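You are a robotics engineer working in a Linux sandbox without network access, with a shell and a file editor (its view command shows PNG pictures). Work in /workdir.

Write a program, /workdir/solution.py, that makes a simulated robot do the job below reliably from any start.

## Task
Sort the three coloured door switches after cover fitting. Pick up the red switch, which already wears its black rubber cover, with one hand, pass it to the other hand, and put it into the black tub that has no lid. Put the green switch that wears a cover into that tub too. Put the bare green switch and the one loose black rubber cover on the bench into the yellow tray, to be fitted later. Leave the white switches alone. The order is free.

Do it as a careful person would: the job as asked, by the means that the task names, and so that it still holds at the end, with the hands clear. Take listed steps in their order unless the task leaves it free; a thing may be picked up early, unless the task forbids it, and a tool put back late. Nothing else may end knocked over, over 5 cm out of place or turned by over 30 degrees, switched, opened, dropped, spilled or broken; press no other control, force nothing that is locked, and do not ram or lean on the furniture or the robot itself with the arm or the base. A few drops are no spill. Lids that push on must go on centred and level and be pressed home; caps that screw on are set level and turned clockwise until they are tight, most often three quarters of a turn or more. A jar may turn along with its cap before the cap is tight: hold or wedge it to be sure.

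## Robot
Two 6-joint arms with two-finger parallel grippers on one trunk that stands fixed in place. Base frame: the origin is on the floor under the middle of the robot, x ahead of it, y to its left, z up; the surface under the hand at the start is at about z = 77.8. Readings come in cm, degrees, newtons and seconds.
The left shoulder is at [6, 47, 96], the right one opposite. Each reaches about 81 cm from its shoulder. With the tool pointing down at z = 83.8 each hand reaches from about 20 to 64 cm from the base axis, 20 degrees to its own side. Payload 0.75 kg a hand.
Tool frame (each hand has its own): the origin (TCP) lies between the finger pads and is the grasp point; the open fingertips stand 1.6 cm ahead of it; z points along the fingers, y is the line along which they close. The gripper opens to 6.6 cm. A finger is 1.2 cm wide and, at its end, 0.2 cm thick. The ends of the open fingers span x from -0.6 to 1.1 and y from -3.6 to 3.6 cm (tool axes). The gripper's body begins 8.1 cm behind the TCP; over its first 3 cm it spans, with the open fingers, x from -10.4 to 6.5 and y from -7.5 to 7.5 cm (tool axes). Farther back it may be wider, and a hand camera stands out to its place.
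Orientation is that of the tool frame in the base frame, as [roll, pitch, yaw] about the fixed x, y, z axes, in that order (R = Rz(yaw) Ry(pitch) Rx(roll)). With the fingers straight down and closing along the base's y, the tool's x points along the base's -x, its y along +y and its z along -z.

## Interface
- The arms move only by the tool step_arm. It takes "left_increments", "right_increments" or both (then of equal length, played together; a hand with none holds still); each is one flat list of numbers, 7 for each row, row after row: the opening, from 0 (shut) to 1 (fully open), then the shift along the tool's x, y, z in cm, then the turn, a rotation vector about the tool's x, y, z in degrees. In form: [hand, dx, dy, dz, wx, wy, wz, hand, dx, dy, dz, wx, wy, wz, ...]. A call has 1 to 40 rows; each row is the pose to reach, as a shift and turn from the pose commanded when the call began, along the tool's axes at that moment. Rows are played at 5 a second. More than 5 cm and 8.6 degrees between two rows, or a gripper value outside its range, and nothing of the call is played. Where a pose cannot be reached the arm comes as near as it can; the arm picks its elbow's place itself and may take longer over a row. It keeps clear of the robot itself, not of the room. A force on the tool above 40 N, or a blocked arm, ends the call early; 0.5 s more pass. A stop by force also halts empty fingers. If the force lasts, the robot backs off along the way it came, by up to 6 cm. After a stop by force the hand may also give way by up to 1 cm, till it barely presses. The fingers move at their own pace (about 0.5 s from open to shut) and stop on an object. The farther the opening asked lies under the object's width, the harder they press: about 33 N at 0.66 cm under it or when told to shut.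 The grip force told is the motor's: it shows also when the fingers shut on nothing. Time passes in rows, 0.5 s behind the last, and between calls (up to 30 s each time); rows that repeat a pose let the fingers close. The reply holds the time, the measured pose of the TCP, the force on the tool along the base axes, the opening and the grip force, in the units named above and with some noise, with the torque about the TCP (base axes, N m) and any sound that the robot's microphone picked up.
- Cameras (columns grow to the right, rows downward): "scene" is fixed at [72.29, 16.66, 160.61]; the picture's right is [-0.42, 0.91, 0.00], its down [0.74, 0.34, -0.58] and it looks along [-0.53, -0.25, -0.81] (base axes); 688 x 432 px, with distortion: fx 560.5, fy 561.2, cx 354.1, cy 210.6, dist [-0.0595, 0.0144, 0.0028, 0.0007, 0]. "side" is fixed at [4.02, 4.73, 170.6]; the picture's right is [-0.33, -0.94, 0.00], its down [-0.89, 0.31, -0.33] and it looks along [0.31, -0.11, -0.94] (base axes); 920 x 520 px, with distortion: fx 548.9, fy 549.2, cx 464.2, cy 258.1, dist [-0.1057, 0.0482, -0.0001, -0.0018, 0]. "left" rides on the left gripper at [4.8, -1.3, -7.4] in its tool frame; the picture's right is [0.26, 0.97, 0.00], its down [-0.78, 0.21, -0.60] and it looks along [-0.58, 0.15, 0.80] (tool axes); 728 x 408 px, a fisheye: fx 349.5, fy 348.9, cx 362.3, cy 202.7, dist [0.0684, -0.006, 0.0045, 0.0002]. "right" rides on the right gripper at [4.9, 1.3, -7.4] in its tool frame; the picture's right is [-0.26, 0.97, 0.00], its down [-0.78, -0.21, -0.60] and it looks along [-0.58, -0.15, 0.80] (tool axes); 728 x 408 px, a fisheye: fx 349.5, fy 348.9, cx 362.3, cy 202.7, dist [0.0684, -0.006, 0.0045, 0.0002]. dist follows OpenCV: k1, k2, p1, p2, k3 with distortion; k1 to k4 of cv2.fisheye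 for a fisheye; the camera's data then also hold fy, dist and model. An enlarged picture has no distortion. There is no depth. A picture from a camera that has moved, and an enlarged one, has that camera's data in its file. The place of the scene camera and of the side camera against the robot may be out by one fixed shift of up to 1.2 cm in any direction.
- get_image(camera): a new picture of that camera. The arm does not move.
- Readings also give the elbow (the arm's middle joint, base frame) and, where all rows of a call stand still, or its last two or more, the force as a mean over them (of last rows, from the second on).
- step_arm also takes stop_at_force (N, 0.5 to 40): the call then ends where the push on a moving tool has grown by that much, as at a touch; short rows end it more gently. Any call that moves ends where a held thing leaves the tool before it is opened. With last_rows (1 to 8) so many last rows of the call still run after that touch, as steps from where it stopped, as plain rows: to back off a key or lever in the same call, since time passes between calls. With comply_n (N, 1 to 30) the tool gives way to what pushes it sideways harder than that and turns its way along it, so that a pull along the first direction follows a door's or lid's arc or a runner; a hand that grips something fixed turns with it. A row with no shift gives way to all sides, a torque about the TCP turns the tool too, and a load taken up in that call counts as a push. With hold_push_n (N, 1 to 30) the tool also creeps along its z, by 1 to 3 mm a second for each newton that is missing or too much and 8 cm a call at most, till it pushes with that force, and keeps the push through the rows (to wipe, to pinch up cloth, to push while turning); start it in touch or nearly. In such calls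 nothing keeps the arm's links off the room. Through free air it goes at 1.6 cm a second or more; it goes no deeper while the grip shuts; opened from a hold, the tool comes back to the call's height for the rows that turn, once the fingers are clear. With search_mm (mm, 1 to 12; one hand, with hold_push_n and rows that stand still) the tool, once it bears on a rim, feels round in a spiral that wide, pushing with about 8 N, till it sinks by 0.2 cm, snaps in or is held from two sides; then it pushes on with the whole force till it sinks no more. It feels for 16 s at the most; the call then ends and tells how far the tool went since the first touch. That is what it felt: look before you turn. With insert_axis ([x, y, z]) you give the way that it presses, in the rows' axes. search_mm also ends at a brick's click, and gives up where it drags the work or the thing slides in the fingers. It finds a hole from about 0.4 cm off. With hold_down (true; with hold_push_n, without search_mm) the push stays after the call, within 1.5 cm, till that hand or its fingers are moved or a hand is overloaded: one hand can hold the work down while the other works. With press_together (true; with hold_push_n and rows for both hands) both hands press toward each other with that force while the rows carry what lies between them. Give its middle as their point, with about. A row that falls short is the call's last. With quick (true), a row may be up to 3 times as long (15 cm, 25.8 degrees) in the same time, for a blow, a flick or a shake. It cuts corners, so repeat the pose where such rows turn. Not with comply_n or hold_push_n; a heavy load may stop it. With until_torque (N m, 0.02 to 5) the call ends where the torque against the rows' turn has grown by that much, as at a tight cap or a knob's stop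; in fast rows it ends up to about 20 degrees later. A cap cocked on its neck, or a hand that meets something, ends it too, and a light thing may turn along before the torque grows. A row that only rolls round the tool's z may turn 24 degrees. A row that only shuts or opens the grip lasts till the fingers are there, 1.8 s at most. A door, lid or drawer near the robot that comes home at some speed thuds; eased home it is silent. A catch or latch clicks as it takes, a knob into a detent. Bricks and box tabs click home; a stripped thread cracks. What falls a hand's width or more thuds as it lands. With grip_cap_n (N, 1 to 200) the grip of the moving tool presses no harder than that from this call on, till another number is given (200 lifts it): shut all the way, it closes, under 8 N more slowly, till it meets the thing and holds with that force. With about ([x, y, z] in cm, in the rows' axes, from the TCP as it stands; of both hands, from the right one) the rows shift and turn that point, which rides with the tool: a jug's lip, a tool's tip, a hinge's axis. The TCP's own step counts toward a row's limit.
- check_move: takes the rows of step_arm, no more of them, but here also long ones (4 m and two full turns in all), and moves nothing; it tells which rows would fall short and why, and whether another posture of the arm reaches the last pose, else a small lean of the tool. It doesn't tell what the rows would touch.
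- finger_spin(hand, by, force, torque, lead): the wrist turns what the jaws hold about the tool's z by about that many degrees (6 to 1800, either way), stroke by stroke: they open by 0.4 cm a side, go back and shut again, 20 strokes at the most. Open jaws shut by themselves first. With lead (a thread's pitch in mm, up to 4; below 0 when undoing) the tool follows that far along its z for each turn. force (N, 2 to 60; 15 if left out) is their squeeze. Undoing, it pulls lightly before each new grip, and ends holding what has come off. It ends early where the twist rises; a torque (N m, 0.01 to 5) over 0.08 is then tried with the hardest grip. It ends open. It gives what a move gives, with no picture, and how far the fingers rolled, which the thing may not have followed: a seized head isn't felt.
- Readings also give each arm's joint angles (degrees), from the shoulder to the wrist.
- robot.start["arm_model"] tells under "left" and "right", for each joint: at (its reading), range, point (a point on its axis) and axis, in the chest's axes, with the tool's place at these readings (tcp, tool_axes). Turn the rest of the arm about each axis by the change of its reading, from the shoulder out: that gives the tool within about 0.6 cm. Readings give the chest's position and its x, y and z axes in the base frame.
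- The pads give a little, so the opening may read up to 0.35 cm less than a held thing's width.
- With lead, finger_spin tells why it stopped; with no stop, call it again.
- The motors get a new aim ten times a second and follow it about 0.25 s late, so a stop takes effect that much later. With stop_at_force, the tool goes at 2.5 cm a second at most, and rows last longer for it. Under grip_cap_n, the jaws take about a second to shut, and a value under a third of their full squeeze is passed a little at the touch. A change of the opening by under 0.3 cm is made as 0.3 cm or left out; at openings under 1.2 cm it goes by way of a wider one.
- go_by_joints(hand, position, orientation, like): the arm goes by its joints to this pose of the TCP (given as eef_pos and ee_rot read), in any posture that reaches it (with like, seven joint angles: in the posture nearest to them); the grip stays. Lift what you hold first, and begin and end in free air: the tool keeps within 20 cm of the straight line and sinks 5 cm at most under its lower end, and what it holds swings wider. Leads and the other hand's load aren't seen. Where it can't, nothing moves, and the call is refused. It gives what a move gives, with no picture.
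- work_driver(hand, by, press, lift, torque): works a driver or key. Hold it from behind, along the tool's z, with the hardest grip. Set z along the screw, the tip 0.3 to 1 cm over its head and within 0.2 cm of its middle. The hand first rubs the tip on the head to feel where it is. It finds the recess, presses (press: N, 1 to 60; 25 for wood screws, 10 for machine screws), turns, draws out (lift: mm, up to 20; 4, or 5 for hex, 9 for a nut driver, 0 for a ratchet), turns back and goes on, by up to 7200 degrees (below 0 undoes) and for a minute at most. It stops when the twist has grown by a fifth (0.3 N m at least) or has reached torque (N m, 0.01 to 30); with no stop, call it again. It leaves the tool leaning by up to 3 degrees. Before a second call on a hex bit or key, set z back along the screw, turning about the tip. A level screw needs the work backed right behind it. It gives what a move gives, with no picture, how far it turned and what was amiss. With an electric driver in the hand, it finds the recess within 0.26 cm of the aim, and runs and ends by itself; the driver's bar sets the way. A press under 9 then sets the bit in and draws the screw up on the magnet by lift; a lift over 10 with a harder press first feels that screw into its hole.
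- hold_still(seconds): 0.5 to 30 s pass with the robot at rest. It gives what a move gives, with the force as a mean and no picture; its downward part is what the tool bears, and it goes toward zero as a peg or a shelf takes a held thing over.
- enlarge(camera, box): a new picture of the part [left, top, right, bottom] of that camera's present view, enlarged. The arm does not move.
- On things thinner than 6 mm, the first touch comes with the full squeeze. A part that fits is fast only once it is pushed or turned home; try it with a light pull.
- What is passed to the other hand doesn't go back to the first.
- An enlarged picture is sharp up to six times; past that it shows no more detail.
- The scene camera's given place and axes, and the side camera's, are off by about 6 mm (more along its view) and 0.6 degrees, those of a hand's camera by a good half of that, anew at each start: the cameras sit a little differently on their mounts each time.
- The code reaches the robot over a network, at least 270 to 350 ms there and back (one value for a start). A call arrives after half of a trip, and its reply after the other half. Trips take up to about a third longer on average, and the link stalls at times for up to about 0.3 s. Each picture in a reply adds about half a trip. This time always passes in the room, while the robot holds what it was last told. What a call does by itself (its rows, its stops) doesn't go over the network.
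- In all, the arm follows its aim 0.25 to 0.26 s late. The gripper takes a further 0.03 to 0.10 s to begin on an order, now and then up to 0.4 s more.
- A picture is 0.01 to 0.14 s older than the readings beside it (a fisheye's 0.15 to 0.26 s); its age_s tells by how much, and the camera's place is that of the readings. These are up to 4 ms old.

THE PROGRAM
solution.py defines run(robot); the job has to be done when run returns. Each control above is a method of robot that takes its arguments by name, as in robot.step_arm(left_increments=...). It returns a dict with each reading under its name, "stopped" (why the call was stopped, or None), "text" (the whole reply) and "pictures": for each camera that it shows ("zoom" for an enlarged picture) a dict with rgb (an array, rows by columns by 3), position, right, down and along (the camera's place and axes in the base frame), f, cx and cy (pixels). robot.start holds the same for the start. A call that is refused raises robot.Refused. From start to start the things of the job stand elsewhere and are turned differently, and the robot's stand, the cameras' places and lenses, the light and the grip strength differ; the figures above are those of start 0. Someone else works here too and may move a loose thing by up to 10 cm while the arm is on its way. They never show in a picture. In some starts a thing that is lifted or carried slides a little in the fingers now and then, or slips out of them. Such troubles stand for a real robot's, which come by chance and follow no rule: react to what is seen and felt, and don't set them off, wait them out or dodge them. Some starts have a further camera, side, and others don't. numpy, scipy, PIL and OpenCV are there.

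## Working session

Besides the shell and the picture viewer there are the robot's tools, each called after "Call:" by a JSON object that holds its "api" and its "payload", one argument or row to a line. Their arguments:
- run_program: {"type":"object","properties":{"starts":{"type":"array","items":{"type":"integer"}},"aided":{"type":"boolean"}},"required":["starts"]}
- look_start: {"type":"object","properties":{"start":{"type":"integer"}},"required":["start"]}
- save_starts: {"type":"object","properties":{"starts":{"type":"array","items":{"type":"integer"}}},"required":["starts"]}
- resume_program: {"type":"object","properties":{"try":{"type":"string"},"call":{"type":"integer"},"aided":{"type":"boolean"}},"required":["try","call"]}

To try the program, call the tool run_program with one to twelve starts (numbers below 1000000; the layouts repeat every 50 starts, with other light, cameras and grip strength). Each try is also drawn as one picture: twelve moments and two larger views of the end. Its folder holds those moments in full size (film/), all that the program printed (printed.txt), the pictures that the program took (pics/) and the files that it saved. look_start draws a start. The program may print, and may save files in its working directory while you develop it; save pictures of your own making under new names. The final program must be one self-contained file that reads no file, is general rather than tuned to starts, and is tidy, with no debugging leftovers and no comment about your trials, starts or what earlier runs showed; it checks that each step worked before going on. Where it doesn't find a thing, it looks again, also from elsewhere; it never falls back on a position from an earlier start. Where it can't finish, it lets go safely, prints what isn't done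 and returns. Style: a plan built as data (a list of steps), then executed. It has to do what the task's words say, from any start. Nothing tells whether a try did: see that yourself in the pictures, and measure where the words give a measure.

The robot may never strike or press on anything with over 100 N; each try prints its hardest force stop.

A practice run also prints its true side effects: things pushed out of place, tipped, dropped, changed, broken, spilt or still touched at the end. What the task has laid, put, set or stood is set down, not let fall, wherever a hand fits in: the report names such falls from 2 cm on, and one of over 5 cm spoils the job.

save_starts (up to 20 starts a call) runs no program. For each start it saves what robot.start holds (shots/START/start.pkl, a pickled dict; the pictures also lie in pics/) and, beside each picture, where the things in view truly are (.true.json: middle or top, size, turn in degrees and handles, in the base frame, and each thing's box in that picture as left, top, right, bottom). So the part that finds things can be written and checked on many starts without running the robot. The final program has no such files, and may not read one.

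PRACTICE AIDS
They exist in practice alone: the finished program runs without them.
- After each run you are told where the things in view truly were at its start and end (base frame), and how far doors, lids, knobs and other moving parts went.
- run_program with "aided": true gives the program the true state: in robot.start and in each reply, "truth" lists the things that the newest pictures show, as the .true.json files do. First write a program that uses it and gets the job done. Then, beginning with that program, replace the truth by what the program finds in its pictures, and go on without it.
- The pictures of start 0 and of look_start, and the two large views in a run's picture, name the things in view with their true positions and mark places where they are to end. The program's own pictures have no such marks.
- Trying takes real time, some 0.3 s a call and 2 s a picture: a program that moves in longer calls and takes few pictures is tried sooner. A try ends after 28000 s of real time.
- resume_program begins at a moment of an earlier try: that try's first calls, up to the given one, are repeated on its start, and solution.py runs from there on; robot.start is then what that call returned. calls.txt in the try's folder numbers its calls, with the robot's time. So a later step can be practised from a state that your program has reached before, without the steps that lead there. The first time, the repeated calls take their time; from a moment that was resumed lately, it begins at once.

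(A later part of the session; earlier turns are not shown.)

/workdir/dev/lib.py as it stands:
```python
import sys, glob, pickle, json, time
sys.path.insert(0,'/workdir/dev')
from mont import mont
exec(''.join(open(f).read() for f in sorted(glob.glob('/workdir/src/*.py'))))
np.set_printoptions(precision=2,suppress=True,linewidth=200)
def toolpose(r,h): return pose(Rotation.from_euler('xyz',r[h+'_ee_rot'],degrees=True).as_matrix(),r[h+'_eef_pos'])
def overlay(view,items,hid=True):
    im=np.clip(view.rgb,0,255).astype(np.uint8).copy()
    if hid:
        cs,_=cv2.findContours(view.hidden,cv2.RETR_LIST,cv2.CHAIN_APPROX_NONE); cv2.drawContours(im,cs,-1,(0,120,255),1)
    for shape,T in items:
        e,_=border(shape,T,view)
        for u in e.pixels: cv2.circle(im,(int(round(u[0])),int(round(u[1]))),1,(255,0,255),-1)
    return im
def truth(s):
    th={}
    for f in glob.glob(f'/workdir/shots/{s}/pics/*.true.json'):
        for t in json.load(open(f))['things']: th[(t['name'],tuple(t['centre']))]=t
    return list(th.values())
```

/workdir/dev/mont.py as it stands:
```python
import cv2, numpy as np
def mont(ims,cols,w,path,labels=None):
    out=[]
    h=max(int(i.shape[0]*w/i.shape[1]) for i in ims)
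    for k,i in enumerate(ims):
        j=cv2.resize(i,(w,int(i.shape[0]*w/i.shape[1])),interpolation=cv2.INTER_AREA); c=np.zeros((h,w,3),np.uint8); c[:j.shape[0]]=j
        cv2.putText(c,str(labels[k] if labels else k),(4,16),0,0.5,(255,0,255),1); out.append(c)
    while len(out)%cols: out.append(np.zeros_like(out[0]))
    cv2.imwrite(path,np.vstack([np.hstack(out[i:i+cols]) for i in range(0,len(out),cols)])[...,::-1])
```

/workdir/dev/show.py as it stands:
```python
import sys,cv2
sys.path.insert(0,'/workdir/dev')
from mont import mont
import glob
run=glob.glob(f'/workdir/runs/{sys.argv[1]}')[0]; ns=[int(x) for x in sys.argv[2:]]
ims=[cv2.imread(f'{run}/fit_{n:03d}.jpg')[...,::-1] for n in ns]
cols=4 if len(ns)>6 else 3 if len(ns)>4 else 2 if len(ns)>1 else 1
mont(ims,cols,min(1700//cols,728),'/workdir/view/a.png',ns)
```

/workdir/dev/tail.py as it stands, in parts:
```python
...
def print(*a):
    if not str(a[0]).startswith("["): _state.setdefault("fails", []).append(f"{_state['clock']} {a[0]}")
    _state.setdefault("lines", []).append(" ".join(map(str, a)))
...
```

```bash
cd /workdir && grep -n -B14 -A22 "does not show" runs/009_start17/trace.txt | cut -c1-220 | head -80; head -1 runs/009_start*/trace.txt
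```

```text
33-[  92.0]    left ease [42.58 21.95 80.98] err [-0.03 -0.16  0.1 ] rot 0.2 touch False F [-13.2, 9.9, 3.6]
34-[  93.6]    left ease [42.67 22.15 80.42] err [0.06 0.04 0.14] rot 0.4 touch False F [3.8, -3.2, 11.1]
35-[  96.7]    left ease [42.73 21.99 80.24] err [ 0.12 -0.12  0.56] rot 0.7 touch True F [2.7, -3.1, 7.8]
36-[  98.2]    left ease [42.47 22.1  80.48] err [-0.26  0.11 -0.06] rot 1.3 touch False F [-0.5, -0.4, -7.1]
37-[  99.9]    left opening 3.7 -> 3.67 force 0.1 F [4.9, -4.5, -5.1] [0.5, 0.5, -0.5]
38-[  99.9] ===== inspect bare green switch tray
39-[ 110.1]    #18 rate tray sc 0.83 seen 1.00 at [44.77 20.36 80.25] moved [0. 0. 0.] rot [0. 0. 0.]
40-[ 110.1]    #19 refine tray sc 0.84 seen 1.00 at [44.94 20.31 80.53] moved [ 0.17 -0.06  0.29] rot [-0. -1. -0.]
41-[ 110.1] ===== pick loose cover tray
42-[ 110.1]    #20 rate tub sc 0.82 seen 0.98 at [46.1  -4.29 81.4 ] moved [0. 0. 0.] rot [0. 0. 0.]
43-[ 110.1]    #21 rate tray sc 0.83 seen 1.00 at [44.77 20.36 80.25] moved [0. 0. 0.] rot [0. 0. 0.]
44-[ 110.1]    #22 measure_lying loose cover sc 0.43 seen 1.00 at [ 43.29 -21.86  78.97] x [-0.01  1.   -0.02] y [-1.   -0.01  0.01]
45-[ 110.1]    #23 measure_lying loose cover sc 0.38 seen 1.00 at [ 34.06 -23.86  78.96] x [-0.    1.   -0.02] y [-1.   -0.    0.01]
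46-[ 110.1]    #24 measure_lying loose cover sc 0.96 seen 0.55 at [ 37.4  -41.96  78.42] x [0.01 0.94 0.33] y [ 0.07  0.33 -0.94]
47:pick loose cover: the right camera does not show the loose cover where it was seen
48-[ 128.3] ===== pick loose cover tray
49-[ 135.6]    #25 rate tub sc 0.82 seen 0.98 at [46.1  -4.29 81.4 ] moved [0. 0. 0.] rot [0. 0. 0.]
50-[ 135.6]    #26 rate tray sc 0.83 seen 1.00 at [44.77 20.36 80.25] moved [0. 0. 0.] rot [0. 0. 0.]
51-[ 135.6]    #27 measure_lying loose cover sc 0.43 seen 1.00 at [ 43.29 -21.86  78.97] x [-0.01  1.   -0.02] y [-1.   -0.01  0.01]
52-[ 135.6]    #28 measure_lying loose cover sc 0.37 seen 1.00 at [ 34.06 -23.86  78.96] x [-0.    1.   -0.02] y [-1.   -0.    0.01]
53-[ 135.6]    #29 measure_lying loose cover sc 0.68 seen 1.00 at [30.6  -4.21 78.91] x [0.01 1.   0.03] y [ 0.07 -0.03  1.  ]
54-[ 151.5]    #30 measure_lying loose cover sc 0.95 seen 1.00 at [30.25 -3.35 78.85] x [0.06 1.   0.02] y [-0.   -0.02  1.  ]
55-[ 151.5]    #31 refine tub sc 0.68 seen 0.45 at [46.24 -4.99 80.96] moved [ 0.63 -0.83 -0.12] rot [-0. -0. -1.]
56-[ 151.5]    #32 refine tray sc 0.00 seen 0.00 at [44.28 20.5  79.94] moved [0. 0. 0.] rot [0. 0. 0.]
57-[ 155.4]    left opening 4.1 -> 4.18 force 0.0 F [12.8, -22.4, -0.6] [3.6, 1.7, -1.3]
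58-[ 157.1]    grasp left middle axis [0. 0. 1.] along [-0.21 -0.98  0.  ] q [ 62.34  46.12  69.91   6.65  55.11 -34.46]
59-[ 159.7]    left at [30.37 -2.35 85.66] err [ 0.05 -0.09  0.07] rot 0.4 F [1.8, -4.7, 6.5]
60-[ 159.7]    #33 measure_again loose cover sc 0.99 seen 1.00 at [30.36 -3.83 78.41] moved [ 0.11 -0.48 -0.44] rot [ 0. -1.  0.]
61-[ 162.9]    left at [30.3  -3.24 81.69] err [-0.05  0.16 -0.03] rot 0.2 F [-9.6, 19.9, 3.4]
62-[ 162.9]    #34 measure_again loose cover sc 0.99 seen 1.00 at [30.33 -4.03 78.49] moved [-0.03 -0.2   0.09] rot [-0.  0. -0.]
63-[ 166.3]    left ease [30.12 -4.2  79.41] err [-0.21 -0.16  0.07] rot 0.5 touch False F [-10.0, 21.9, 5.2]
64-[ 166.3]    #35 measure_again loose cover sc 0.99 seen 1.00 at [30.35 -4.09 78.51] moved [ 0.01 -0.06  0.02] rot [-0. -0. -0.]
65-[ 170.7]    left opening 0.0 -> 2.2 force 17.6 F [-3.2, 9.2, 3.9] [2.8, 1.9, -1.3]
66-[ 173.6]    #36 measure_again loose cover sc 0.96 seen 0.66 at [30.21 -3.68 87.24] moved [0.13 0.1  0.21] rot [ 1.  1. -0.]
67-[ 173.6] ===== put loose cover tray
68-[ 188.6]    #37 measure_again loose cover sc 0.94 seen 0.66 at [47.54 20.58 88.29] moved [-0.04  0.01  0.01] rot [ 0. -0. -0.]
69-[ 188.6]    #38 rate tray sc 0.76 seen 0.69 at [44.77 20.36 80.25] moved [0. 0. 0.] rot [0. 0. 0.]
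--
155-[ 403.2]    #78 rate tub sc 0.87 seen 1.00 at [46.1  -4.29 81.4 ] moved [0. 0. 0.] rot [0. 0. 0.]
156-[ 403.2]    #79 refine tub sc 0.96 seen 1.00 at [46.51 -4.26 81.92] moved [0.42 0.03 0.53] rot [-0. -1.  0.]
157-[ 403.2] ===== inspect bare green switch tray
158-[ 403.2]    #80 rate tray sc 0.69 seen 1.00 at [44.77 20.36 80.25] moved [0. 0. 0.] rot [0. 0. 0.]
159-[ 403.2]    #81 refine tray sc 0.83 seen 1.00 at [44.82 20.37 80.54] moved [0.05 0.01 0.29] rot [-0. -1. -1.]
160-[ 403.2] ===== inspect loose cover tray
161-[ 403.2]    #82 rate tray sc 0.69 seen 1.00 at [44.77 20.36 80.25] moved [0. 0. 0.] rot [0. 0. 0.]
162-[ 403.2]    #83 refine tray sc 0.83 seen 1.00 at [44.82 20.37 80.54] moved [0.04 0.01 0.29] rot [-0. -1. -1.]
163-[ 403.2]    #84 measure_lying loose cover sc 0.66 seen 1.00 at [47.21 20.96 78.89] x [-0.82 -0.57  0.04] y [0.03 0.03 1.  ]
164-[ 403.2] ===== inspect covered green switch tub
165-[ 403.2]    #85 rate tub sc 0.88 seen 1.00 at [46.1  -4.29 81.4 ] moved [0. 0. 0.] rot [0. 0. 0.]
166-[ 403.2]    #86 refine tub sc 0.96 seen 1.00 at [46.53 -4.27 81.93] moved [0.44 0.02 0.54] rot [-0. -1.  0.]
167-[ 403.2] ===== clear_hands
168-All four parts are sorted.
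169:[ 403.2] failures: ['125.4 pick loose cover: the right camera does not show the loose cover where it was seen', '403.2 All four parts are sorted.']
170-[ 403.2] calls 199 pics 82 cpu 26
==> runs/009_start1/trace.txt <==
[   0.0] cameras ['scene', 'right', 'left', 'side']

==> runs/009_start13/trace.txt <==
[   0.0] cameras ['scene', 'right', 'left', 'side']

==> runs/009_start14/trace.txt <==
[   0.0] cameras ['scene', 'right', 'left', 'side']

==> runs/009_start15/trace.txt <==
[   0.0] cameras ['scene', 'right', 'left', 'side']

==> runs/009_start16/trace.txt <==
[   0.0] cameras ['scene', 'right', 'left', 'side']

==> runs/009_start17/trace.txt <==
[   0.0] cameras ['scene', 'right', 'left', 'side']

==> runs/009_start18/trace.txt <==
[   0.0] cameras ['scene', 'right', 'left', 'side']

==> runs/009_start6/trace.txt <==
[   0.0] cameras ['scene', 'right', 'left', 'side']
```

View /workdir/runs/009_start17/film.png

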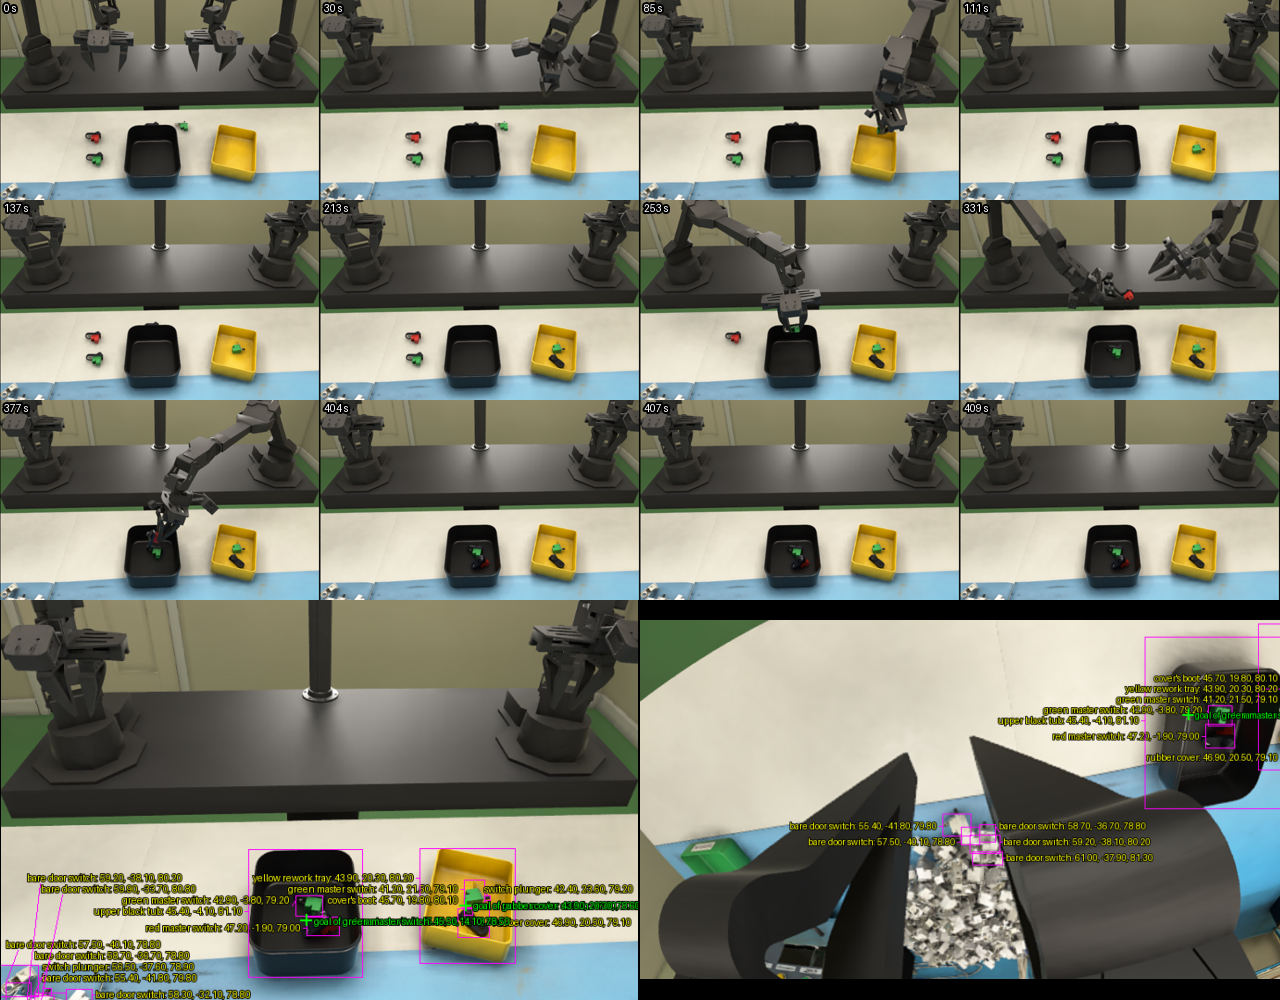

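```bash
cd /workdir && python3 dev/show.py 009_start17 22 23 24 29 && ls runs/009_start17/pics | head -40
```

```text
000_left.json
000_left.png
000_right.json
000_right.png
000_scene.json
000_scene.png
000_side.json
000_side.png
004_left.json
004_left.png
008_right.json
008_right.png
009_scene.json
009_scene.png
010_scene.json
010_scene.png
011_zoom.json
011_zoom.png
012_zoom.json
012_zoom.png
019_left.json
019_left.png
020_zoom.json
020_zoom.png
027_zoom.json
027_zoom.png
029_zoom.json
029_zoom.png
033_zoom.json
033_zoom.png
038_zoom.json
038_zoom.png
045_zoom.json
045_zoom.png
046_scene.json
046_scene.png
047_left.json
047_left.png
060_scene.json
060_scene.png
```

View /workdir/view/a.png

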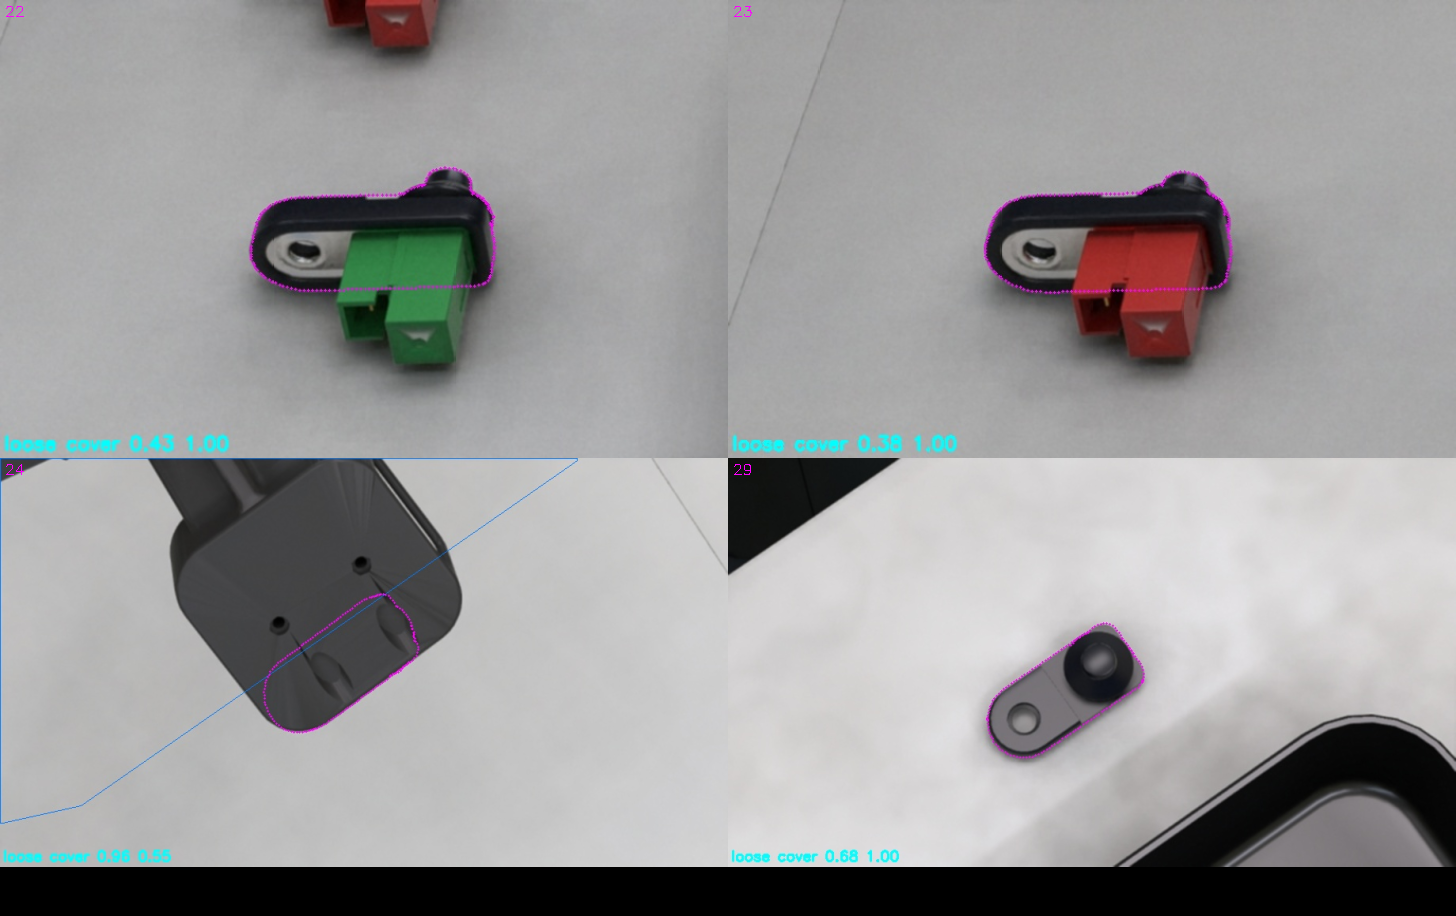

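```bash
cd /workdir && python3 - <<'E'
import re,glob,numpy as np
for f in sorted(glob.glob('runs/00[6-9]_start*/trace.txt')):
    out=[]; step=''; held=False
    for l in open(f):
        if '=====' in l: step=l.split('=====')[1].strip()
        if 'opening 0.0' in l: held=True
        elif 'opening' in l and 'hand_over' not in step: held=False
        m=re.search(r'measure_again (.*?) sc ([\d.]+) seen ([\d.]+) at \[(.*?)\] moved \[(.*?)\] rot \[(.*?)\]',l)
        if m and held:
            d=np.linalg.norm(np.array(m[5].split(),float)); r=np.linalg.norm(np.array(m[6].split(),float))
            if 'hand_over' not in step and (d>0.4 or r>6 or float(m[2])<0.5): out.append(f"{step[:18]} d{d:.1f} r{r:.0f} s{m[2]}")
    print(f[5:-10],out)
E
cat dev/t7.py
```

```text
007_start1 []
007_start2 []
007_start3 []
007_start4 []
008_start10 ['pick bare green sw d0.7 r4 s0.67']
008_start11 []
008_start12 []
008_start5 []
008_start6 []
008_start7 []
008_start8 []
008_start9 ['pick bare green sw d0.5 r3 s0.79']
009_start1 ['put red switch tub d0.5 r9 s0.64']
009_start13 ['pick bare green sw d0.5 r2 s0.72']
009_start14 ['pick bare green sw d0.6 r3 s0.83']
009_start15 []
009_start16 []
009_start17 ['pick bare green sw d0.7 r3 s0.78']
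009_start18 []
009_start6 []
from lib import *
class R: pass
def desc(arm,T):
    q=arm.chain.solve(T); return f"{arm.hand} at {T[:3,3]} z{T[:3,2]} y{T[:3,1]} q{None if q is None else q.round(0)}"
seen=set()
for s in range(40):
    st=pickle.load(open(f'shots/{s}/start.pkl','rb')); th=truth(s)
    tub=[t for t in th if t['name']=='upper black tub'][0]; tray=[t for t in th if t['name']=='yellow rework tray'][0]
    key=tuple(np.round(tub['centre'][:2]))
    if key in seen: continue
    seen.add(key); print('=====',s,key,tray['centre'],tray['yaw'])
    r=R(); r.start=st; L,Rt=Arm(r,'left'),Arm(r,'right'); L.tool=L.parking; Rt.tool=Rt.parking
    off=np.array([*(np.array(tub['centre'][:2])-(45.5,-4.1)),0])
    C={'tub':pose(np.eye(3),(*tub['centre'][:2],BENCH_Z)),'tray':pose(turn(Z*tray['yaw']),(*tray['centre'][:2],BENCH_Z))}
    obst=np.vstack([place(C[n],CONTAINERS[n].surface) for n in C])
    inside={'tub':np.zeros((0,3)),'tray':np.zeros((0,3))}
    for name,spot,down,arm,names,dest in (('bare green switch',(30.8,5.6),Z,L,{'body':0},'tray'),('loose cover',(30,-4.4),-Y,L,PLAIN_GRIPS,'tray'),('covered green switch',(44.8,-21.4),Z,Rt,PLAIN_GRIPS,'tub'),('red switch',(35.8,-23.4),Z,Rt,{'tab':0},'tub')):
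        sh=PARTS[name]; W=sh.lying(down,90,np.r_[spot,0]+off)
        if down is Z: W=sh.lying(-Z,90,np.r_[spot,0]+off)
        t0=time.time(); g,c=plan_grasp(arm,sh,W,names,obst,[])
        print(name,f'grasp {g.grip.name} cost {c:.2f} {time.time()-t0:.1f}s',desc(arm,W@g.pose))
        arm.load=Load(name,inv(g.pose),g.grip.width); arm.tool=arm.raised(W@g.pose)
        if name=='red switch':
            t0=time.time()
            spots=[(0.03*abs(y),np.array([30+off[0],y,BENCH_Z])) for y in range(-12,17,4)]
            (P,g2),c=plan_meeting(Rt,L,spots,obst,[])
            print(f'   meet cost {c:.2f} {time.time()-t0:.1f}s grip {g2.grip.axis} along {g2.pose[:3,2]} x {g2.pose[:3,0]}\n    ',desc(Rt,P@g.pose),'\n    ',desc(L,P@g2.pose))
            arm.load=None; arm.tool=arm.parking; arm=L; arm.load=Load(name,inv(g2.pose),g2.grip.width); arm.tool=P@g2.pose
        t0=time.time()
        T,c=plan_set_down(arm,spots_inside(CONTAINERS[dest],C[dest],not len(inside[dest])),place(C[dest],CONTAINERS[dest].surface),inside[dest])
        if T is None: print('   NO PUT')
        else:
            P=T@arm.load.pose; nb=cKDTree(inside[dest]).query(place(P,sh.surface))[0].min(); inside[dest]=place(P,sh.surface)
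            print(f'   put cost {c:.2f} {time.time()-t0:.1f}s in cont {place(inv(C[dest])@P,sh.centre)} nb {nb:.1f} gap {Gripper.at(arm.load.width+1.3).gap(T,obst):.1f}',desc(arm,T))
        arm.load=None; arm.tool=arm.parking
```

Call:
{"api": "run_program", "payload": {
  "starts": [19,20,21,22,23,24,25,26]
}}

```text
start 19: the program ran to its end; ended at 393 s after 195 calls; force stops 0; side effects: none; picture: runs/010_start19/film.png
truly, at the start (base frame, cm): red master switch middle [36.1, -18.4, 78.9], turned -90.0 degrees; upper black tub middle [45.5, 0.9, 81.1], turned -90.0 degrees; green master switch middle [45.1, -16.4, 78.9], turned -90.0 degrees; green master switch middle [31.2, 10.6, 78.6], turned -90.0 degrees; yellow rework tray middle [43.5, 32.3, 80.2], turned 60.0 degrees; rubber cover middle [30.0, 0.6, 78.6], turned -90.0 degrees; cover's boot middle [33.4, -17.0, 78.9], slid to 0.0 (shut 0.0, open 0.4); rubber cover middle [34.4, -18.4, 78.9], turned -90.0 degrees; cover's boot middle [42.4, -15.0, 78.9], slid to 0.0 (shut 0.0, open 0.4); cover's boot middle [30.0, 2.0, 79.6], slid to 0.0 (shut 0.0, open 0.4); rubber cover middle [43.4, -16.4, 78.9], turned -90.0 degrees; switch plunger middle [29.3, 12.0, 78.7], slid to 0.0 (shut 0.0, open 0.8); bare door switch middle [58.3, -27.1, 78.8], turned 70.0 degrees; bare door switch middle [61.2, -24.7, 78.8], turned -75.0 degrees; bare door switch middle [59.9, -28.7, 80.8], turned 90.0 degrees; bare door switch middle [63.1, -23.3, 79.6], turned 132.0 degrees
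truly, at the end (base frame, cm): red master switch middle [44.7, 3.6, 80.0], turned -36.0 degrees; upper black tub middle [45.4, 1.1, 81.1], turned -91.0 degrees; green master switch middle [42.4, 1.7, 79.0], turned -97.0 degrees; green master switch middle [43.7, 35.7, 79.1], turned -150.0 degrees; yellow rework tray middle [43.1, 32.7, 80.2], turned 58.0 degrees; rubber cover middle [41.9, 30.4, 79.1], turned -55.0 degrees; cover's boot middle [41.1, 31.5, 80.1], slid to 0.0 (shut 0.0, open 0.4); bare door switch middle [55.4, -36.8, 79.8], turned -52.0 degrees; bare door switch middle [57.5, -35.1, 78.8], turned 169.0 degrees; bare door switch middle [58.7, -31.7, 78.8], turned 75.0 degrees; bare door switch middle [59.2, -33.1, 80.2], turned -103.0 degrees; bare door switch middle [59.9, -28.7, 80.8], turned 90.0 degrees; bare door switch middle [59.8, -40.1, 80.5], turned -63.0 degrees; bare door switch middle [58.3, -27.1, 78.8], turned 70.0 degrees; bare door switch middle [62.1, -37.8, 83.2], turned 157.0 degrees; bare door switch middle [62.2, -38.7, 81.1], turned -64.0 degrees
truly, parts that move: cover's boot slides from 0 (shut) to 4 (open) mm: 0 at the start, 0 to 0.1 on the way, 0 at the end; switch plunger slides from 0 (shut) to 8 (open) mm: 0 at the start, 0 to 0.1 on the way, 0 at the end
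386.7 All four parts are sorted.

start 20: the program ran to its end; ended at 378 s after 192 calls; force stops 0; side effects: none; picture: runs/010_start20/film.png
truly, at the start (base frame, cm): red master switch middle [36.1, -13.4, 78.9], turned -90.0 degrees; upper black tub middle [45.5, 5.9, 81.1], turned -90.0 degrees; green master switch middle [45.1, -11.4, 78.9], turned -90.0 degrees; green master switch middle [31.2, 15.6, 78.6], turned -90.0 degrees; yellow rework tray middle [44.2, 37.6, 80.2], turned 133.0 degrees; rubber cover middle [30.0, 5.6, 78.6], turned -90.0 degrees; cover's boot middle [33.4, -12.0, 78.9], slid to 0.0 (shut 0.0, open 0.4); rubber cover middle [34.4, -13.4, 78.9], turned -90.0 degrees; cover's boot middle [42.4, -10.0, 78.9], slid to 0.0 (shut 0.0, open 0.4); rubber cover middle [43.4, -11.4, 78.9], turned -90.0 degrees; cover's boot middle [30.0, 7.0, 79.6], slid to 0.0 (shut 0.0, open 0.4); switch plunger middle [29.3, 17.0, 78.7], slid to 0.0 (shut 0.0, open 0.8); bare door switch middle [58.3, -22.1, 78.8], turned 70.0 degrees; bare door switch middle [61.2, -19.7, 78.8], turned -75.0 degrees; bare door switch middle [59.9, -23.8, 80.8], turned 90.0 degrees; bare door switch middle [63.1, -18.3, 79.6], turned 132.0 degrees
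truly, at the end (base frame, cm): red master switch middle [46.4, 8.7, 79.1], turned -84.0 degrees; upper black tub middle [45.3, 5.7, 81.1], turned -89.0 degrees; green master switch middle [40.9, 5.6, 79.0], turned 91.0 degrees; green master switch middle [46.5, 34.6, 79.1], turned -60.0 degrees; yellow rework tray middle [44.6, 37.3, 80.2], turned 134.0 degrees; rubber cover middle [41.6, 39.7, 79.1], turned 36.0 degrees; cover's boot middle [40.5, 38.9, 80.1], slid to 0.0 (shut 0.0, open 0.4); switch plunger middle [44.1, 34.8, 79.3], slid to 0.0 (shut 0.0, open 0.8); bare door switch middle [55.4, -31.9, 79.8], turned -52.0 degrees; bare door switch middle [57.5, -30.2, 78.8], turned 169.0 degrees; bare door switch middle [58.7, -26.8, 78.8], turned 75.0 degrees; bare door switch middle [59.8, -35.1, 80.5], turned -63.0 degrees; bare door switch middle [62.2, -33.7, 81.1], turned -64.0 degrees; bare door switch middle [62.1, -32.9, 83.2], turned 157.0 degrees; bare door switch middle [59.2, -28.1, 80.2], turned -103.0 degrees; bare door switch middle [59.9, -39.2, 78.8], turned -33.0 degrees
truly, parts that move: cover's boot slides from 0 (shut) to 4 (open) mm: 0 at the start, 0 to 0 on the way, 0 at the end; switch plunger slides from 0 (shut) to 8 (open) mm: 0 at the start, 0 to 0.1 on the way, 0 at the end
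373.2 All four parts are sorted.

start 21: the program ran to its end; ended at 355 s after 185 calls; force stops 0; side effects: none; picture: runs/010_start21/film.png
truly, at the start (base frame, cm): red master switch middle [36.1, -18.4, 78.9], turned -90.0 degrees; upper black tub middle [45.5, 0.9, 81.1], turned -90.0 degrees; green master switch middle [45.1, -16.4, 78.9], turned -90.0 degrees; green master switch middle [31.2, 10.6, 78.6], turned -90.0 degrees; yellow rework tray middle [44.9, 24.9, 80.0], turned 86.0 degrees; rubber cover middle [30.0, 0.6, 78.6], turned -90.0 degrees; cover's boot middle [33.4, -17.0, 78.9], slid to 0.0 (shut 0.0, open 0.4); rubber cover middle [34.4, -18.4, 78.9], turned -90.0 degrees; cover's boot middle [42.4, -15.0, 78.9], slid to 0.0 (shut 0.0, open 0.4); rubber cover middle [43.4, -16.4, 78.9], turned -90.0 degrees; switch plunger middle [29.3, 12.0, 78.7], slid to 0.0 (shut 0.0, open 0.8); cover's boot middle [30.0, 2.0, 79.6], slid to 0.0 (shut 0.0, open 0.4); bare door switch middle [58.3, -27.1, 78.8], turned 70.0 degrees; bare door switch middle [59.9, -28.7, 80.8], turned 90.0 degrees; bare door switch middle [61.2, -24.7, 78.8], turned -75.0 degrees; bare door switch middle [62.0, -26.5, 80.1], turned 102.0 degrees
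truly, at the end (base frame, cm): red master switch middle [46.9, 5.4, 80.4], turned -33.0 degrees; upper black tub middle [45.6, 0.9, 81.1], turned -90.0 degrees; green master switch middle [42.0, 0.6, 79.2], turned 176.0 degrees; green master switch middle [43.5, 21.6, 79.0], turned -101.0 degrees; yellow rework tray middle [44.8, 25.0, 80.0], turned 86.0 degrees; rubber cover middle [45.6, 27.8, 79.0], turned 175.0 degrees; switch plunger middle [41.8, 23.3, 79.1], slid to 0.0 (shut 0.0, open 0.8); cover's boot middle [47.0, 27.7, 80.0], slid to 0.0 (shut 0.0, open 0.4); bare door switch middle [55.4, -36.8, 79.8], turned -52.0 degrees; bare door switch middle [57.5, -35.1, 78.8], turned 169.0 degrees; bare door switch middle [58.7, -31.7, 78.8], turned 75.0 degrees; bare door switch middle [59.2, -33.1, 80.2], turned -103.0 degrees; bare door switch middle [59.9, -28.7, 80.8], turned 90.0 degrees; bare door switch middle [59.8, -40.1, 80.5], turned -63.0 degrees; bare door switch middle [58.3, -27.1, 78.8], turned 70.0 degrees; bare door switch middle [62.1, -37.8, 83.2], turned 157.0 degrees
truly, parts that move: cover's boot slides from 0 (shut) to 4 (open) mm: 0 at the start, 0 to 0.2 on the way, 0 at the end; switch plunger slides from 0 (shut) to 8 (open) mm: 0 at the start, 0 to 0.1 on the way, 0 at the end
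349.7 All four parts are sorted.

start 22: the program ran to its end; ended at 352 s after 190 calls; force stops 0; side effects: none; picture: runs/010_start22/film.png
truly, at the start (base frame, cm): red master switch middle [36.1, -18.4, 78.9], turned -90.0 degrees; upper black tub middle [45.5, 0.9, 81.1], turned -90.0 degrees; green master switch middle [45.1, -16.4, 78.9], turned -90.0 degrees; green master switch middle [31.2, 10.6, 78.6], turned -90.0 degrees; yellow rework tray middle [38.8, 23.4, 80.0], turned -173.0 degrees; rubber cover middle [30.0, 0.6, 78.6], turned -90.0 degrees; switch plunger middle [29.3, 12.0, 78.7], slid to 0.0 (shut 0.0, open 0.8); cover's boot middle [30.0, 2.0, 79.6], slid to 0.0 (shut 0.0, open 0.4); cover's boot middle [33.4, -17.0, 78.9], slid to 0.0 (shut 0.0, open 0.4); rubber cover middle [34.4, -18.4, 78.9], turned -90.0 degrees; cover's boot middle [42.4, -15.0, 78.9], slid to 0.0 (shut 0.0, open 0.4); rubber cover middle [43.4, -16.4, 78.9], turned -90.0 degrees; bare door switch middle [65.3, 4.0, 78.8], turned 7.0 degrees
truly, at the end (base frame, cm): red master switch middle [46.3, 4.0, 80.6], turned -29.0 degrees; upper black tub middle [45.4, 0.9, 81.1], turned -90.0 degrees; green master switch middle [43.6, 0.7, 79.3], turned -111.0 degrees; green master switch middle [35.4, 23.2, 79.0], turned 178.0 degrees; yellow rework tray middle [38.9, 23.2, 80.0], turned -173.0 degrees; rubber cover middle [42.0, 23.4, 79.0], turned -86.0 degrees; switch plunger middle [36.8, 25.1, 79.1], slid to 0.0 (shut 0.0, open 0.8); cover's boot middle [41.9, 24.7, 80.0], slid to 0.0 (shut 0.0, open 0.4); bare door switch middle [55.4, -36.9, 79.8], turned -52.0 degrees; switch plunger middle [56.5, -32.6, 78.9], slid to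 0.0 (shut 0.0, open 0.8); bare door switch middle [57.5, -35.2, 78.8], turned 169.0 degrees; bare door switch middle [58.7, -31.8, 78.8], turned 75.0 degrees; switch plunger middle [60.5, -36.6, 81.1], slid to 0.01 (shut 0.0, open 0.8); bare door switch middle [59.9, -28.8, 80.8], turned 90.0 degrees; bare door switch middle [59.2, -33.1, 80.2], turned -103.0 degrees; bare door switch middle [58.3, -27.1, 78.8], turned 70.0 degrees
truly, parts that move: switch plunger slides from 0 (shut) to 8 (open) mm: 0 at the start, 0 to 0.1 on the way, 0.1 at the end; cover's boot slides from 0 (shut) to 4 (open) mm: 0 at the start, 0 to 0.3 on the way, 0 at the end
346.6 All four parts are sorted.

start 23: the program ran to its end; ended at 350 s after 192 calls; force stops 0; side effects: none; picture: runs/010_start23/film.png
truly, at the start (base frame, cm): red master switch middle [36.1, -18.4, 78.9], turned -90.0 degrees; upper black tub middle [45.5, 0.9, 81.1], turned -90.0 degrees; green master switch middle [45.1, -16.4, 78.9], turned -90.0 degrees; green master switch middle [31.2, 10.6, 78.6], turned -90.0 degrees; yellow rework tray middle [43.9, 24.5, 80.2], turned -37.0 degrees; rubber cover middle [30.0, 0.6, 78.6], turned -90.0 degrees; switch plunger middle [29.3, 12.0, 78.7], slid to 0.0 (shut 0.0, open 0.8); cover's boot middle [30.0, 2.0, 79.6], slid to 0.0 (shut 0.0, open 0.4); cover's boot middle [33.4, -17.0, 78.9], slid to 0.0 (shut 0.0, open 0.4); rubber cover middle [34.4, -18.4, 78.9], turned -90.0 degrees; rubber cover middle [43.4, -16.4, 78.9], turned -90.0 degrees
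truly, at the end (base frame, cm): red master switch middle [48.2, 4.7, 80.1], turned -52.0 degrees; upper black tub middle [45.5, 0.6, 81.1], turned -90.0 degrees; green master switch middle [44.0, 0.9, 79.3], turned -99.0 degrees; green master switch middle [46.5, 22.8, 79.1], turned -60.0 degrees; yellow rework tray middle [43.9, 24.5, 80.2], turned -37.0 degrees; rubber cover middle [41.1, 26.5, 79.1], turned -117.0 degrees; cover's boot middle [41.8, 27.8, 80.1], slid to 0.0 (shut 0.0, open 0.4); switch plunger middle [44.1, 23.0, 79.3], slid to 0.0 (shut 0.0, open 0.8); bare door switch middle [55.4, -36.8, 79.8], turned -52.0 degrees; switch plunger middle [56.5, -32.6, 78.9], slid to 0.0 (shut 0.0, open 0.8); bare door switch middle [57.5, -35.1, 78.8], turned 169.0 degrees; bare door switch middle [58.7, -31.7, 78.8], turned 75.0 degrees; switch plunger middle [58.5, -37.3, 78.9], slid to 0.0 (shut 0.0, open 0.8); switch plunger middle [60.5, -36.6, 81.1], slid to 0.01 (shut 0.0, open 0.8); bare door switch middle [59.9, -28.7, 80.8], turned 90.0 degrees; bare door switch middle [59.2, -33.1, 80.2], turned -103.0 degrees
truly, parts that move: switch plunger slides from 0 (shut) to 8 (open) mm: 0 at the start, 0 to 0.1 on the way, 0.1 at the end; cover's boot slides from 0 (shut) to 4 (open) mm: 0 at the start, 0 to 0 on the way, 0 at the end
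23.6 pick bare green switch: the right camera does not show the bare green switch where it was seen
345.1 All four parts are sorted.

start 24: the program ran to its end; ended at 349 s after 186 calls; force stops 0; side effects: none; picture: runs/010_start24/film.png
truly, at the start (base frame, cm): red master switch middle [36.1, -18.4, 78.9], turned -90.0 degrees; upper black tub middle [45.5, 0.9, 81.1], turned -90.0 degrees; green master switch middle [45.1, -16.4, 78.9], turned -90.0 degrees; green master switch middle [31.2, 10.6, 78.6], turned -90.0 degrees; yellow rework tray middle [40.0, 23.9, 80.0], turned 23.0 degrees; rubber cover middle [30.0, 0.6, 78.6], turned -90.0 degrees; rubber cover middle [34.4, -18.4, 78.9], turned -90.0 degrees; cover's boot middle [33.4, -17.0, 78.9], slid to 0.0 (shut 0.0, open 0.4); cover's boot middle [42.4, -15.0, 78.9], slid to 0.0 (shut 0.0, open 0.4); rubber cover middle [43.4, -16.4, 78.9], turned -90.0 degrees; switch plunger middle [29.3, 12.0, 78.7], slid to 0.0 (shut 0.0, open 0.8); cover's boot middle [30.0, 2.0, 79.6], slid to 0.0 (shut 0.0, open 0.4); bare door switch middle [58.3, -27.1, 78.8], turned 70.0 degrees; bare door switch middle [59.9, -28.7, 80.8], turned 90.0 degrees; switch plunger middle [56.5, -32.6, 78.9], slid to 0.0 (shut 0.0, open 0.8); bare door switch middle [55.4, -36.8, 79.8], turned -52.0 degrees
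truly, at the end (base frame, cm): red master switch middle [46.3, 3.4, 80.6], turned -55.0 degrees; upper black tub middle [45.5, 0.7, 81.1], turned -89.0 degrees; green master switch middle [42.3, 1.3, 79.2], turned -94.0 degrees; green master switch middle [37.5, 22.5, 79.0], turned -148.0 degrees; yellow rework tray middle [40.0, 23.7, 80.0], turned 23.0 degrees; rubber cover middle [43.5, 24.0, 79.0], turned -94.0 degrees; switch plunger middle [37.6, 24.9, 79.1], slid to 0.0 (shut 0.0, open 0.8); cover's boot middle [43.6, 25.4, 80.0], slid to 0.0 (shut 0.0, open 0.4); bare door switch middle [55.4, -36.8, 79.8], turned -52.0 degrees; switch plunger middle [56.5, -32.6, 78.9], slid to 0.0 (shut 0.0, open 0.8); bare door switch middle [57.5, -35.1, 78.8], turned 169.0 degrees; bare door switch middle [58.7, -31.7, 78.8], turned 75.0 degrees; switch plunger middle [58.5, -37.3, 78.9], slid to 0.0 (shut 0.0, open 0.8); switch plunger middle [60.5, -36.6, 81.1], slid to 0.01 (shut 0.0, open 0.8); bare door switch middle [59.2, -33.1, 80.2], turned -103.0 degrees; bare door switch middle [59.9, -28.7, 80.8], turned 90.0 degrees
truly, parts that move: cover's boot slides from 0 (shut) to 4 (open) mm: 0 at the start, 0 to 0.3 on the way, 0 at the end; switch plunger slides from 0 (shut) to 8 (open) mm: 0 at the start, 0 to 0.1 on the way, 0.1 at the end
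343.8 All four parts are sorted.

start 25: the program ran to its end; ended at 351 s after 183 calls; force stops 0; side effects: none; picture: runs/010_start25/film.png
truly, at the start (base frame, cm): red master switch middle [36.1, -18.4, 78.9], turned -90.0 degrees; upper black tub middle [45.5, 0.9, 81.1], turned -90.0 degrees; green master switch middle [45.1, -16.4, 78.9], turned -90.0 degrees; green master switch middle [31.2, 10.6, 78.6], turned -90.0 degrees; yellow rework tray middle [39.1, 30.9, 80.0], turned 49.0 degrees; rubber cover middle [30.0, 0.6, 78.6], turned -90.0 degrees; cover's boot middle [33.4, -17.0, 78.9], slid to 0.0 (shut 0.0, open 0.4); rubber cover middle [34.4, -18.4, 78.9], turned -90.0 degrees; cover's boot middle [42.4, -15.0, 78.9], slid to 0.0 (shut 0.0, open 0.4); cover's boot middle [30.0, 2.0, 79.6], slid to 0.0 (shut 0.0, open 0.4); rubber cover middle [43.4, -16.4, 78.9], turned -90.0 degrees; switch plunger middle [29.3, 12.0, 78.7], slid to 0.0 (shut 0.0, open 0.8); bare door switch middle [58.3, -27.1, 78.8], turned 70.0 degrees; bare door switch middle [61.2, -24.7, 78.8], turned -75.0 degrees; bare door switch middle [59.9, -28.7, 80.8], turned 90.0 degrees; bare door switch middle [63.1, -23.3, 79.6], turned 132.0 degrees
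truly, at the end (base frame, cm): red master switch middle [47.7, 2.7, 80.6], turned -90.0 degrees; upper black tub middle [45.5, 0.7, 81.1], turned -89.0 degrees; green master switch middle [43.4, 1.2, 79.3], turned -92.0 degrees; green master switch middle [37.5, 29.4, 79.0], turned -118.0 degrees; yellow rework tray middle [39.3, 31.0, 80.0], turned 49.0 degrees; rubber cover middle [41.1, 34.0, 79.0], turned -27.0 degrees; switch plunger middle [36.4, 31.6, 79.1], slid to 0.0 (shut 0.0, open 0.8); cover's boot middle [39.9, 34.6, 80.0], slid to 0.0 (shut 0.0, open 0.4); bare door switch middle [55.4, -36.8, 79.8], turned -52.0 degrees; bare door switch middle [57.5, -35.1, 78.8], turned 169.0 degrees; bare door switch middle [58.7, -31.7, 78.8], turned 75.0 degrees; bare door switch middle [59.2, -33.1, 80.2], turned -103.0 degrees; bare door switch middle [59.9, -28.7, 80.8], turned 90.0 degrees; bare door switch middle [59.8, -40.1, 80.5], turned -63.0 degrees; bare door switch middle [58.3, -27.1, 78.8], turned 70.0 degrees; bare door switch middle [62.1, -37.8, 83.2], turned 157.0 degrees
truly, parts that move: cover's boot slides from 0 (shut) to 4 (open) mm: 0 at the start, 0 to 0.3 on the way, 0 at the end; switch plunger slides from 0 (shut) to 8 (open) mm: 0 at the start, 0 to 0.1 on the way, 0 at the end
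345.6 All four parts are sorted.

start 26: the program ran to its end; ended at 368 s after 191 calls; force stops 0; side effects: none; picture: runs/010_start26/film.png
truly, at the start (base frame, cm): red master switch middle [36.1, -23.4, 78.9], turned -90.0 degrees; upper black tub middle [45.5, -4.1, 81.1], turned -90.0 degrees; green master switch middle [45.1, -21.4, 78.9], turned -90.0 degrees; green master switch middle [31.2, 5.6, 78.6], turned -90.0 degrees; yellow rework tray middle [42.2, 25.9, 80.0], turned -82.0 degrees; rubber cover middle [30.0, -4.4, 78.6], turned -90.0 degrees; cover's boot middle [33.4, -22.0, 78.9], slid to 0.0 (shut 0.0, open 0.4); switch plunger middle [29.3, 7.0, 78.7], slid to 0.0 (shut 0.0, open 0.8); rubber cover middle [34.4, -23.4, 78.9], turned -90.0 degrees; cover's boot middle [30.0, -3.0, 79.6], slid to 0.0 (shut 0.0, open 0.4); cover's boot middle [42.4, -20.0, 78.9], slid to 0.0 (shut 0.0, open 0.4); rubber cover middle [43.4, -21.4, 78.9], turned -90.0 degrees; bare door switch middle [58.3, -32.1, 78.8], turned 70.0 degrees; bare door switch middle [61.2, -29.7, 78.8], turned -75.0 degrees; bare door switch middle [59.9, -33.7, 80.8], turned 90.0 degrees; bare door switch middle [62.0, -31.5, 80.1], turned 102.0 degrees
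truly, at the end (base frame, cm): red master switch middle [46.8, -0.8, 80.6], turned -8.0 degrees; upper black tub middle [45.6, -4.2, 81.1], turned -90.0 degrees; green master switch middle [43.5, -3.9, 79.3], turned -93.0 degrees; green master switch middle [42.4, 23.2, 79.0], turned -84.0 degrees; yellow rework tray middle [42.0, 26.0, 80.0], turned -82.0 degrees; rubber cover middle [42.0, 29.2, 79.0], turned -179.0 degrees; cover's boot middle [43.4, 29.3, 80.0], slid to 0.0 (shut 0.0, open 0.4); switch plunger middle [40.4, 24.4, 79.1], slid to 0.0 (shut 0.0, open 0.8); bare door switch middle [55.4, -41.8, 79.8], turned -52.0 degrees; bare door switch middle [58.7, -36.7, 78.8], turned 75.0 degrees; bare door switch middle [59.9, -33.7, 80.8], turned 90.0 degrees; bare door switch middle [57.5, -40.1, 78.8], turned 169.0 degrees; bare door switch middle [58.3, -32.1, 78.8], turned 70.0 degrees; bare door switch middle [59.2, -38.1, 80.2], turned -103.0 degrees; bare door switch middle [61.0, -37.9, 81.3], turned 101.0 degrees; bare door switch middle [59.8, -45.1, 80.5], turned -63.0 degrees
truly, parts that move: cover's boot slides from 0 (shut) to 4 (open) mm: 0 at the start, 0 to 0.3 on the way, 0 at the end; switch plunger slides from 0 (shut) to 8 (open) mm: 0 at the start, 0 to 0.1 on the way, 0 at the end
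363.5 All four parts are sorted.
```

```bash
cd /workdir && head -22 runs/010_start23/trace.txt | cut -c1-200; head -qn1 runs/010_start*/trace.txt; python3 dev/show.py 010_start23 3 4 5 6
```

```text
[   0.0] cameras ['scene', 'right', 'left', 'side']
[   0.0] ===== prepare
[   6.6]    left opening 2.5 -> 2.59 force 0.0 F [9.6, -2.7, 4.6] [0.0, 1.1, -0.4]
[   6.6]    calib left 0.85 [-0.34 -0.09  0.08]
[  13.8]    right opening 2.5 -> 2.59 force 0.1 F [3.7, -3.4, -0.3] [10.4, 5.9, 5.6]
[  13.8]    calib right 0.87 [ 0.25  0.44 -0.13]
[  13.8] ===== pick bare green switch tray
[  13.8]    #1 measure_container tub sc 0.90 seen 1.00 at [45.07 -0.16 81.19] x [1.   0.01 0.  ] y [-0.01  1.   -0.  ]
[  13.8]    #2 measure_container tray sc 0.90 seen 1.00 at [42.99 23.53 79.98] x [-0.8  0.6 -0. ] y [-0.6 -0.8  0. ]
[  13.8]    #3 measure_lying bare green switch sc 0.76 seen 0.90 at [ 44.03 -17.65  78.7 ] x [-0.02  1.   -0.02] y [-1.   -0.02 -0.03]
[  13.8]    #4 measure_lying covered green switch sc 0.69 seen 1.00 at [ 43.98 -17.58  78.94] x [-0.02  1.   -0.02] y [-1.   -0.02  0.  ]
[  23.6]    #5 measure_lying bare green switch sc 0.31 seen 1.00 at [ 45.45 -14.77  79.37] x [ 0.05 -0.91  0.41] y [ 0.03 -0.41 -0.91]
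pick bare green switch: the right camera does not show the bare green switch where it was seen
[  27.6] ===== pick bare green switch tray
[  31.8]    #6 rate tub sc 0.90 seen 1.00 at [45.07 -0.16 81.19] moved [0. 0. 0.] rot [0. 0. 0.]
[  31.8]    #7 rate tray sc 0.89 seen 1.00 at [42.99 23.53 79.98] moved [0. 0. 0.] rot [0. 0. 0.]
[  31.8]    #8 measure_lying bare green switch sc 0.73 seen 1.00 at [29.92  9.47 78.7 ] x [-0.01  1.   -0.01] y [-1.   -0.01 -0.03]
[  31.8]    #9 measure_lying covered green switch sc 0.23 seen 1.00 at [29.76  9.47 78.93] x [-0.    1.   -0.01] y [-1.   -0.    0.01]
[  42.5]    #10 measure_lying bare green switch sc 0.81 seen 1.00 at [31.16 11.22 78.65] x [0.04 1.   0.03] y [-1.    0.04  0.07]
[  42.5]    #11 measure_lying covered green switch sc 0.20 seen 1.00 at [32.11 12.71 80.44] x [-0.17  0.25 -0.95] y [0.06 0.97 0.24]
[  42.5]    #12 refine tub sc 0.99 seen 0.36 at [45.15  0.62 81.18] moved [ 0.08  0.78 -0.01] rot [ 1. -0. -4.]
[  42.5]    #13 refine tray sc 0.85 seen 0.33 at [45.74 24.3  80.2 ] moved [2.75 0.77 0.21] rot [ 1.  1. -2.]
[   0.0] cameras ['scene', 'right', 'left', 'side']
[   0.0] cameras ['scene', 'right', 'left', 'side']
[   0.0] cameras ['scene', 'right', 'left', 'side']
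[   0.0] cameras ['scene', 'right', 'left', 'side']
[   0.0] cameras ['scene', 'right', 'left', 'side']
[   0.0] cameras ['scene', 'right', 'left', 'side']
[   0.0] cameras ['scene', 'right', 'left', 'side']
[   0.0] cameras ['scene', 'right', 'left', 'side']
```

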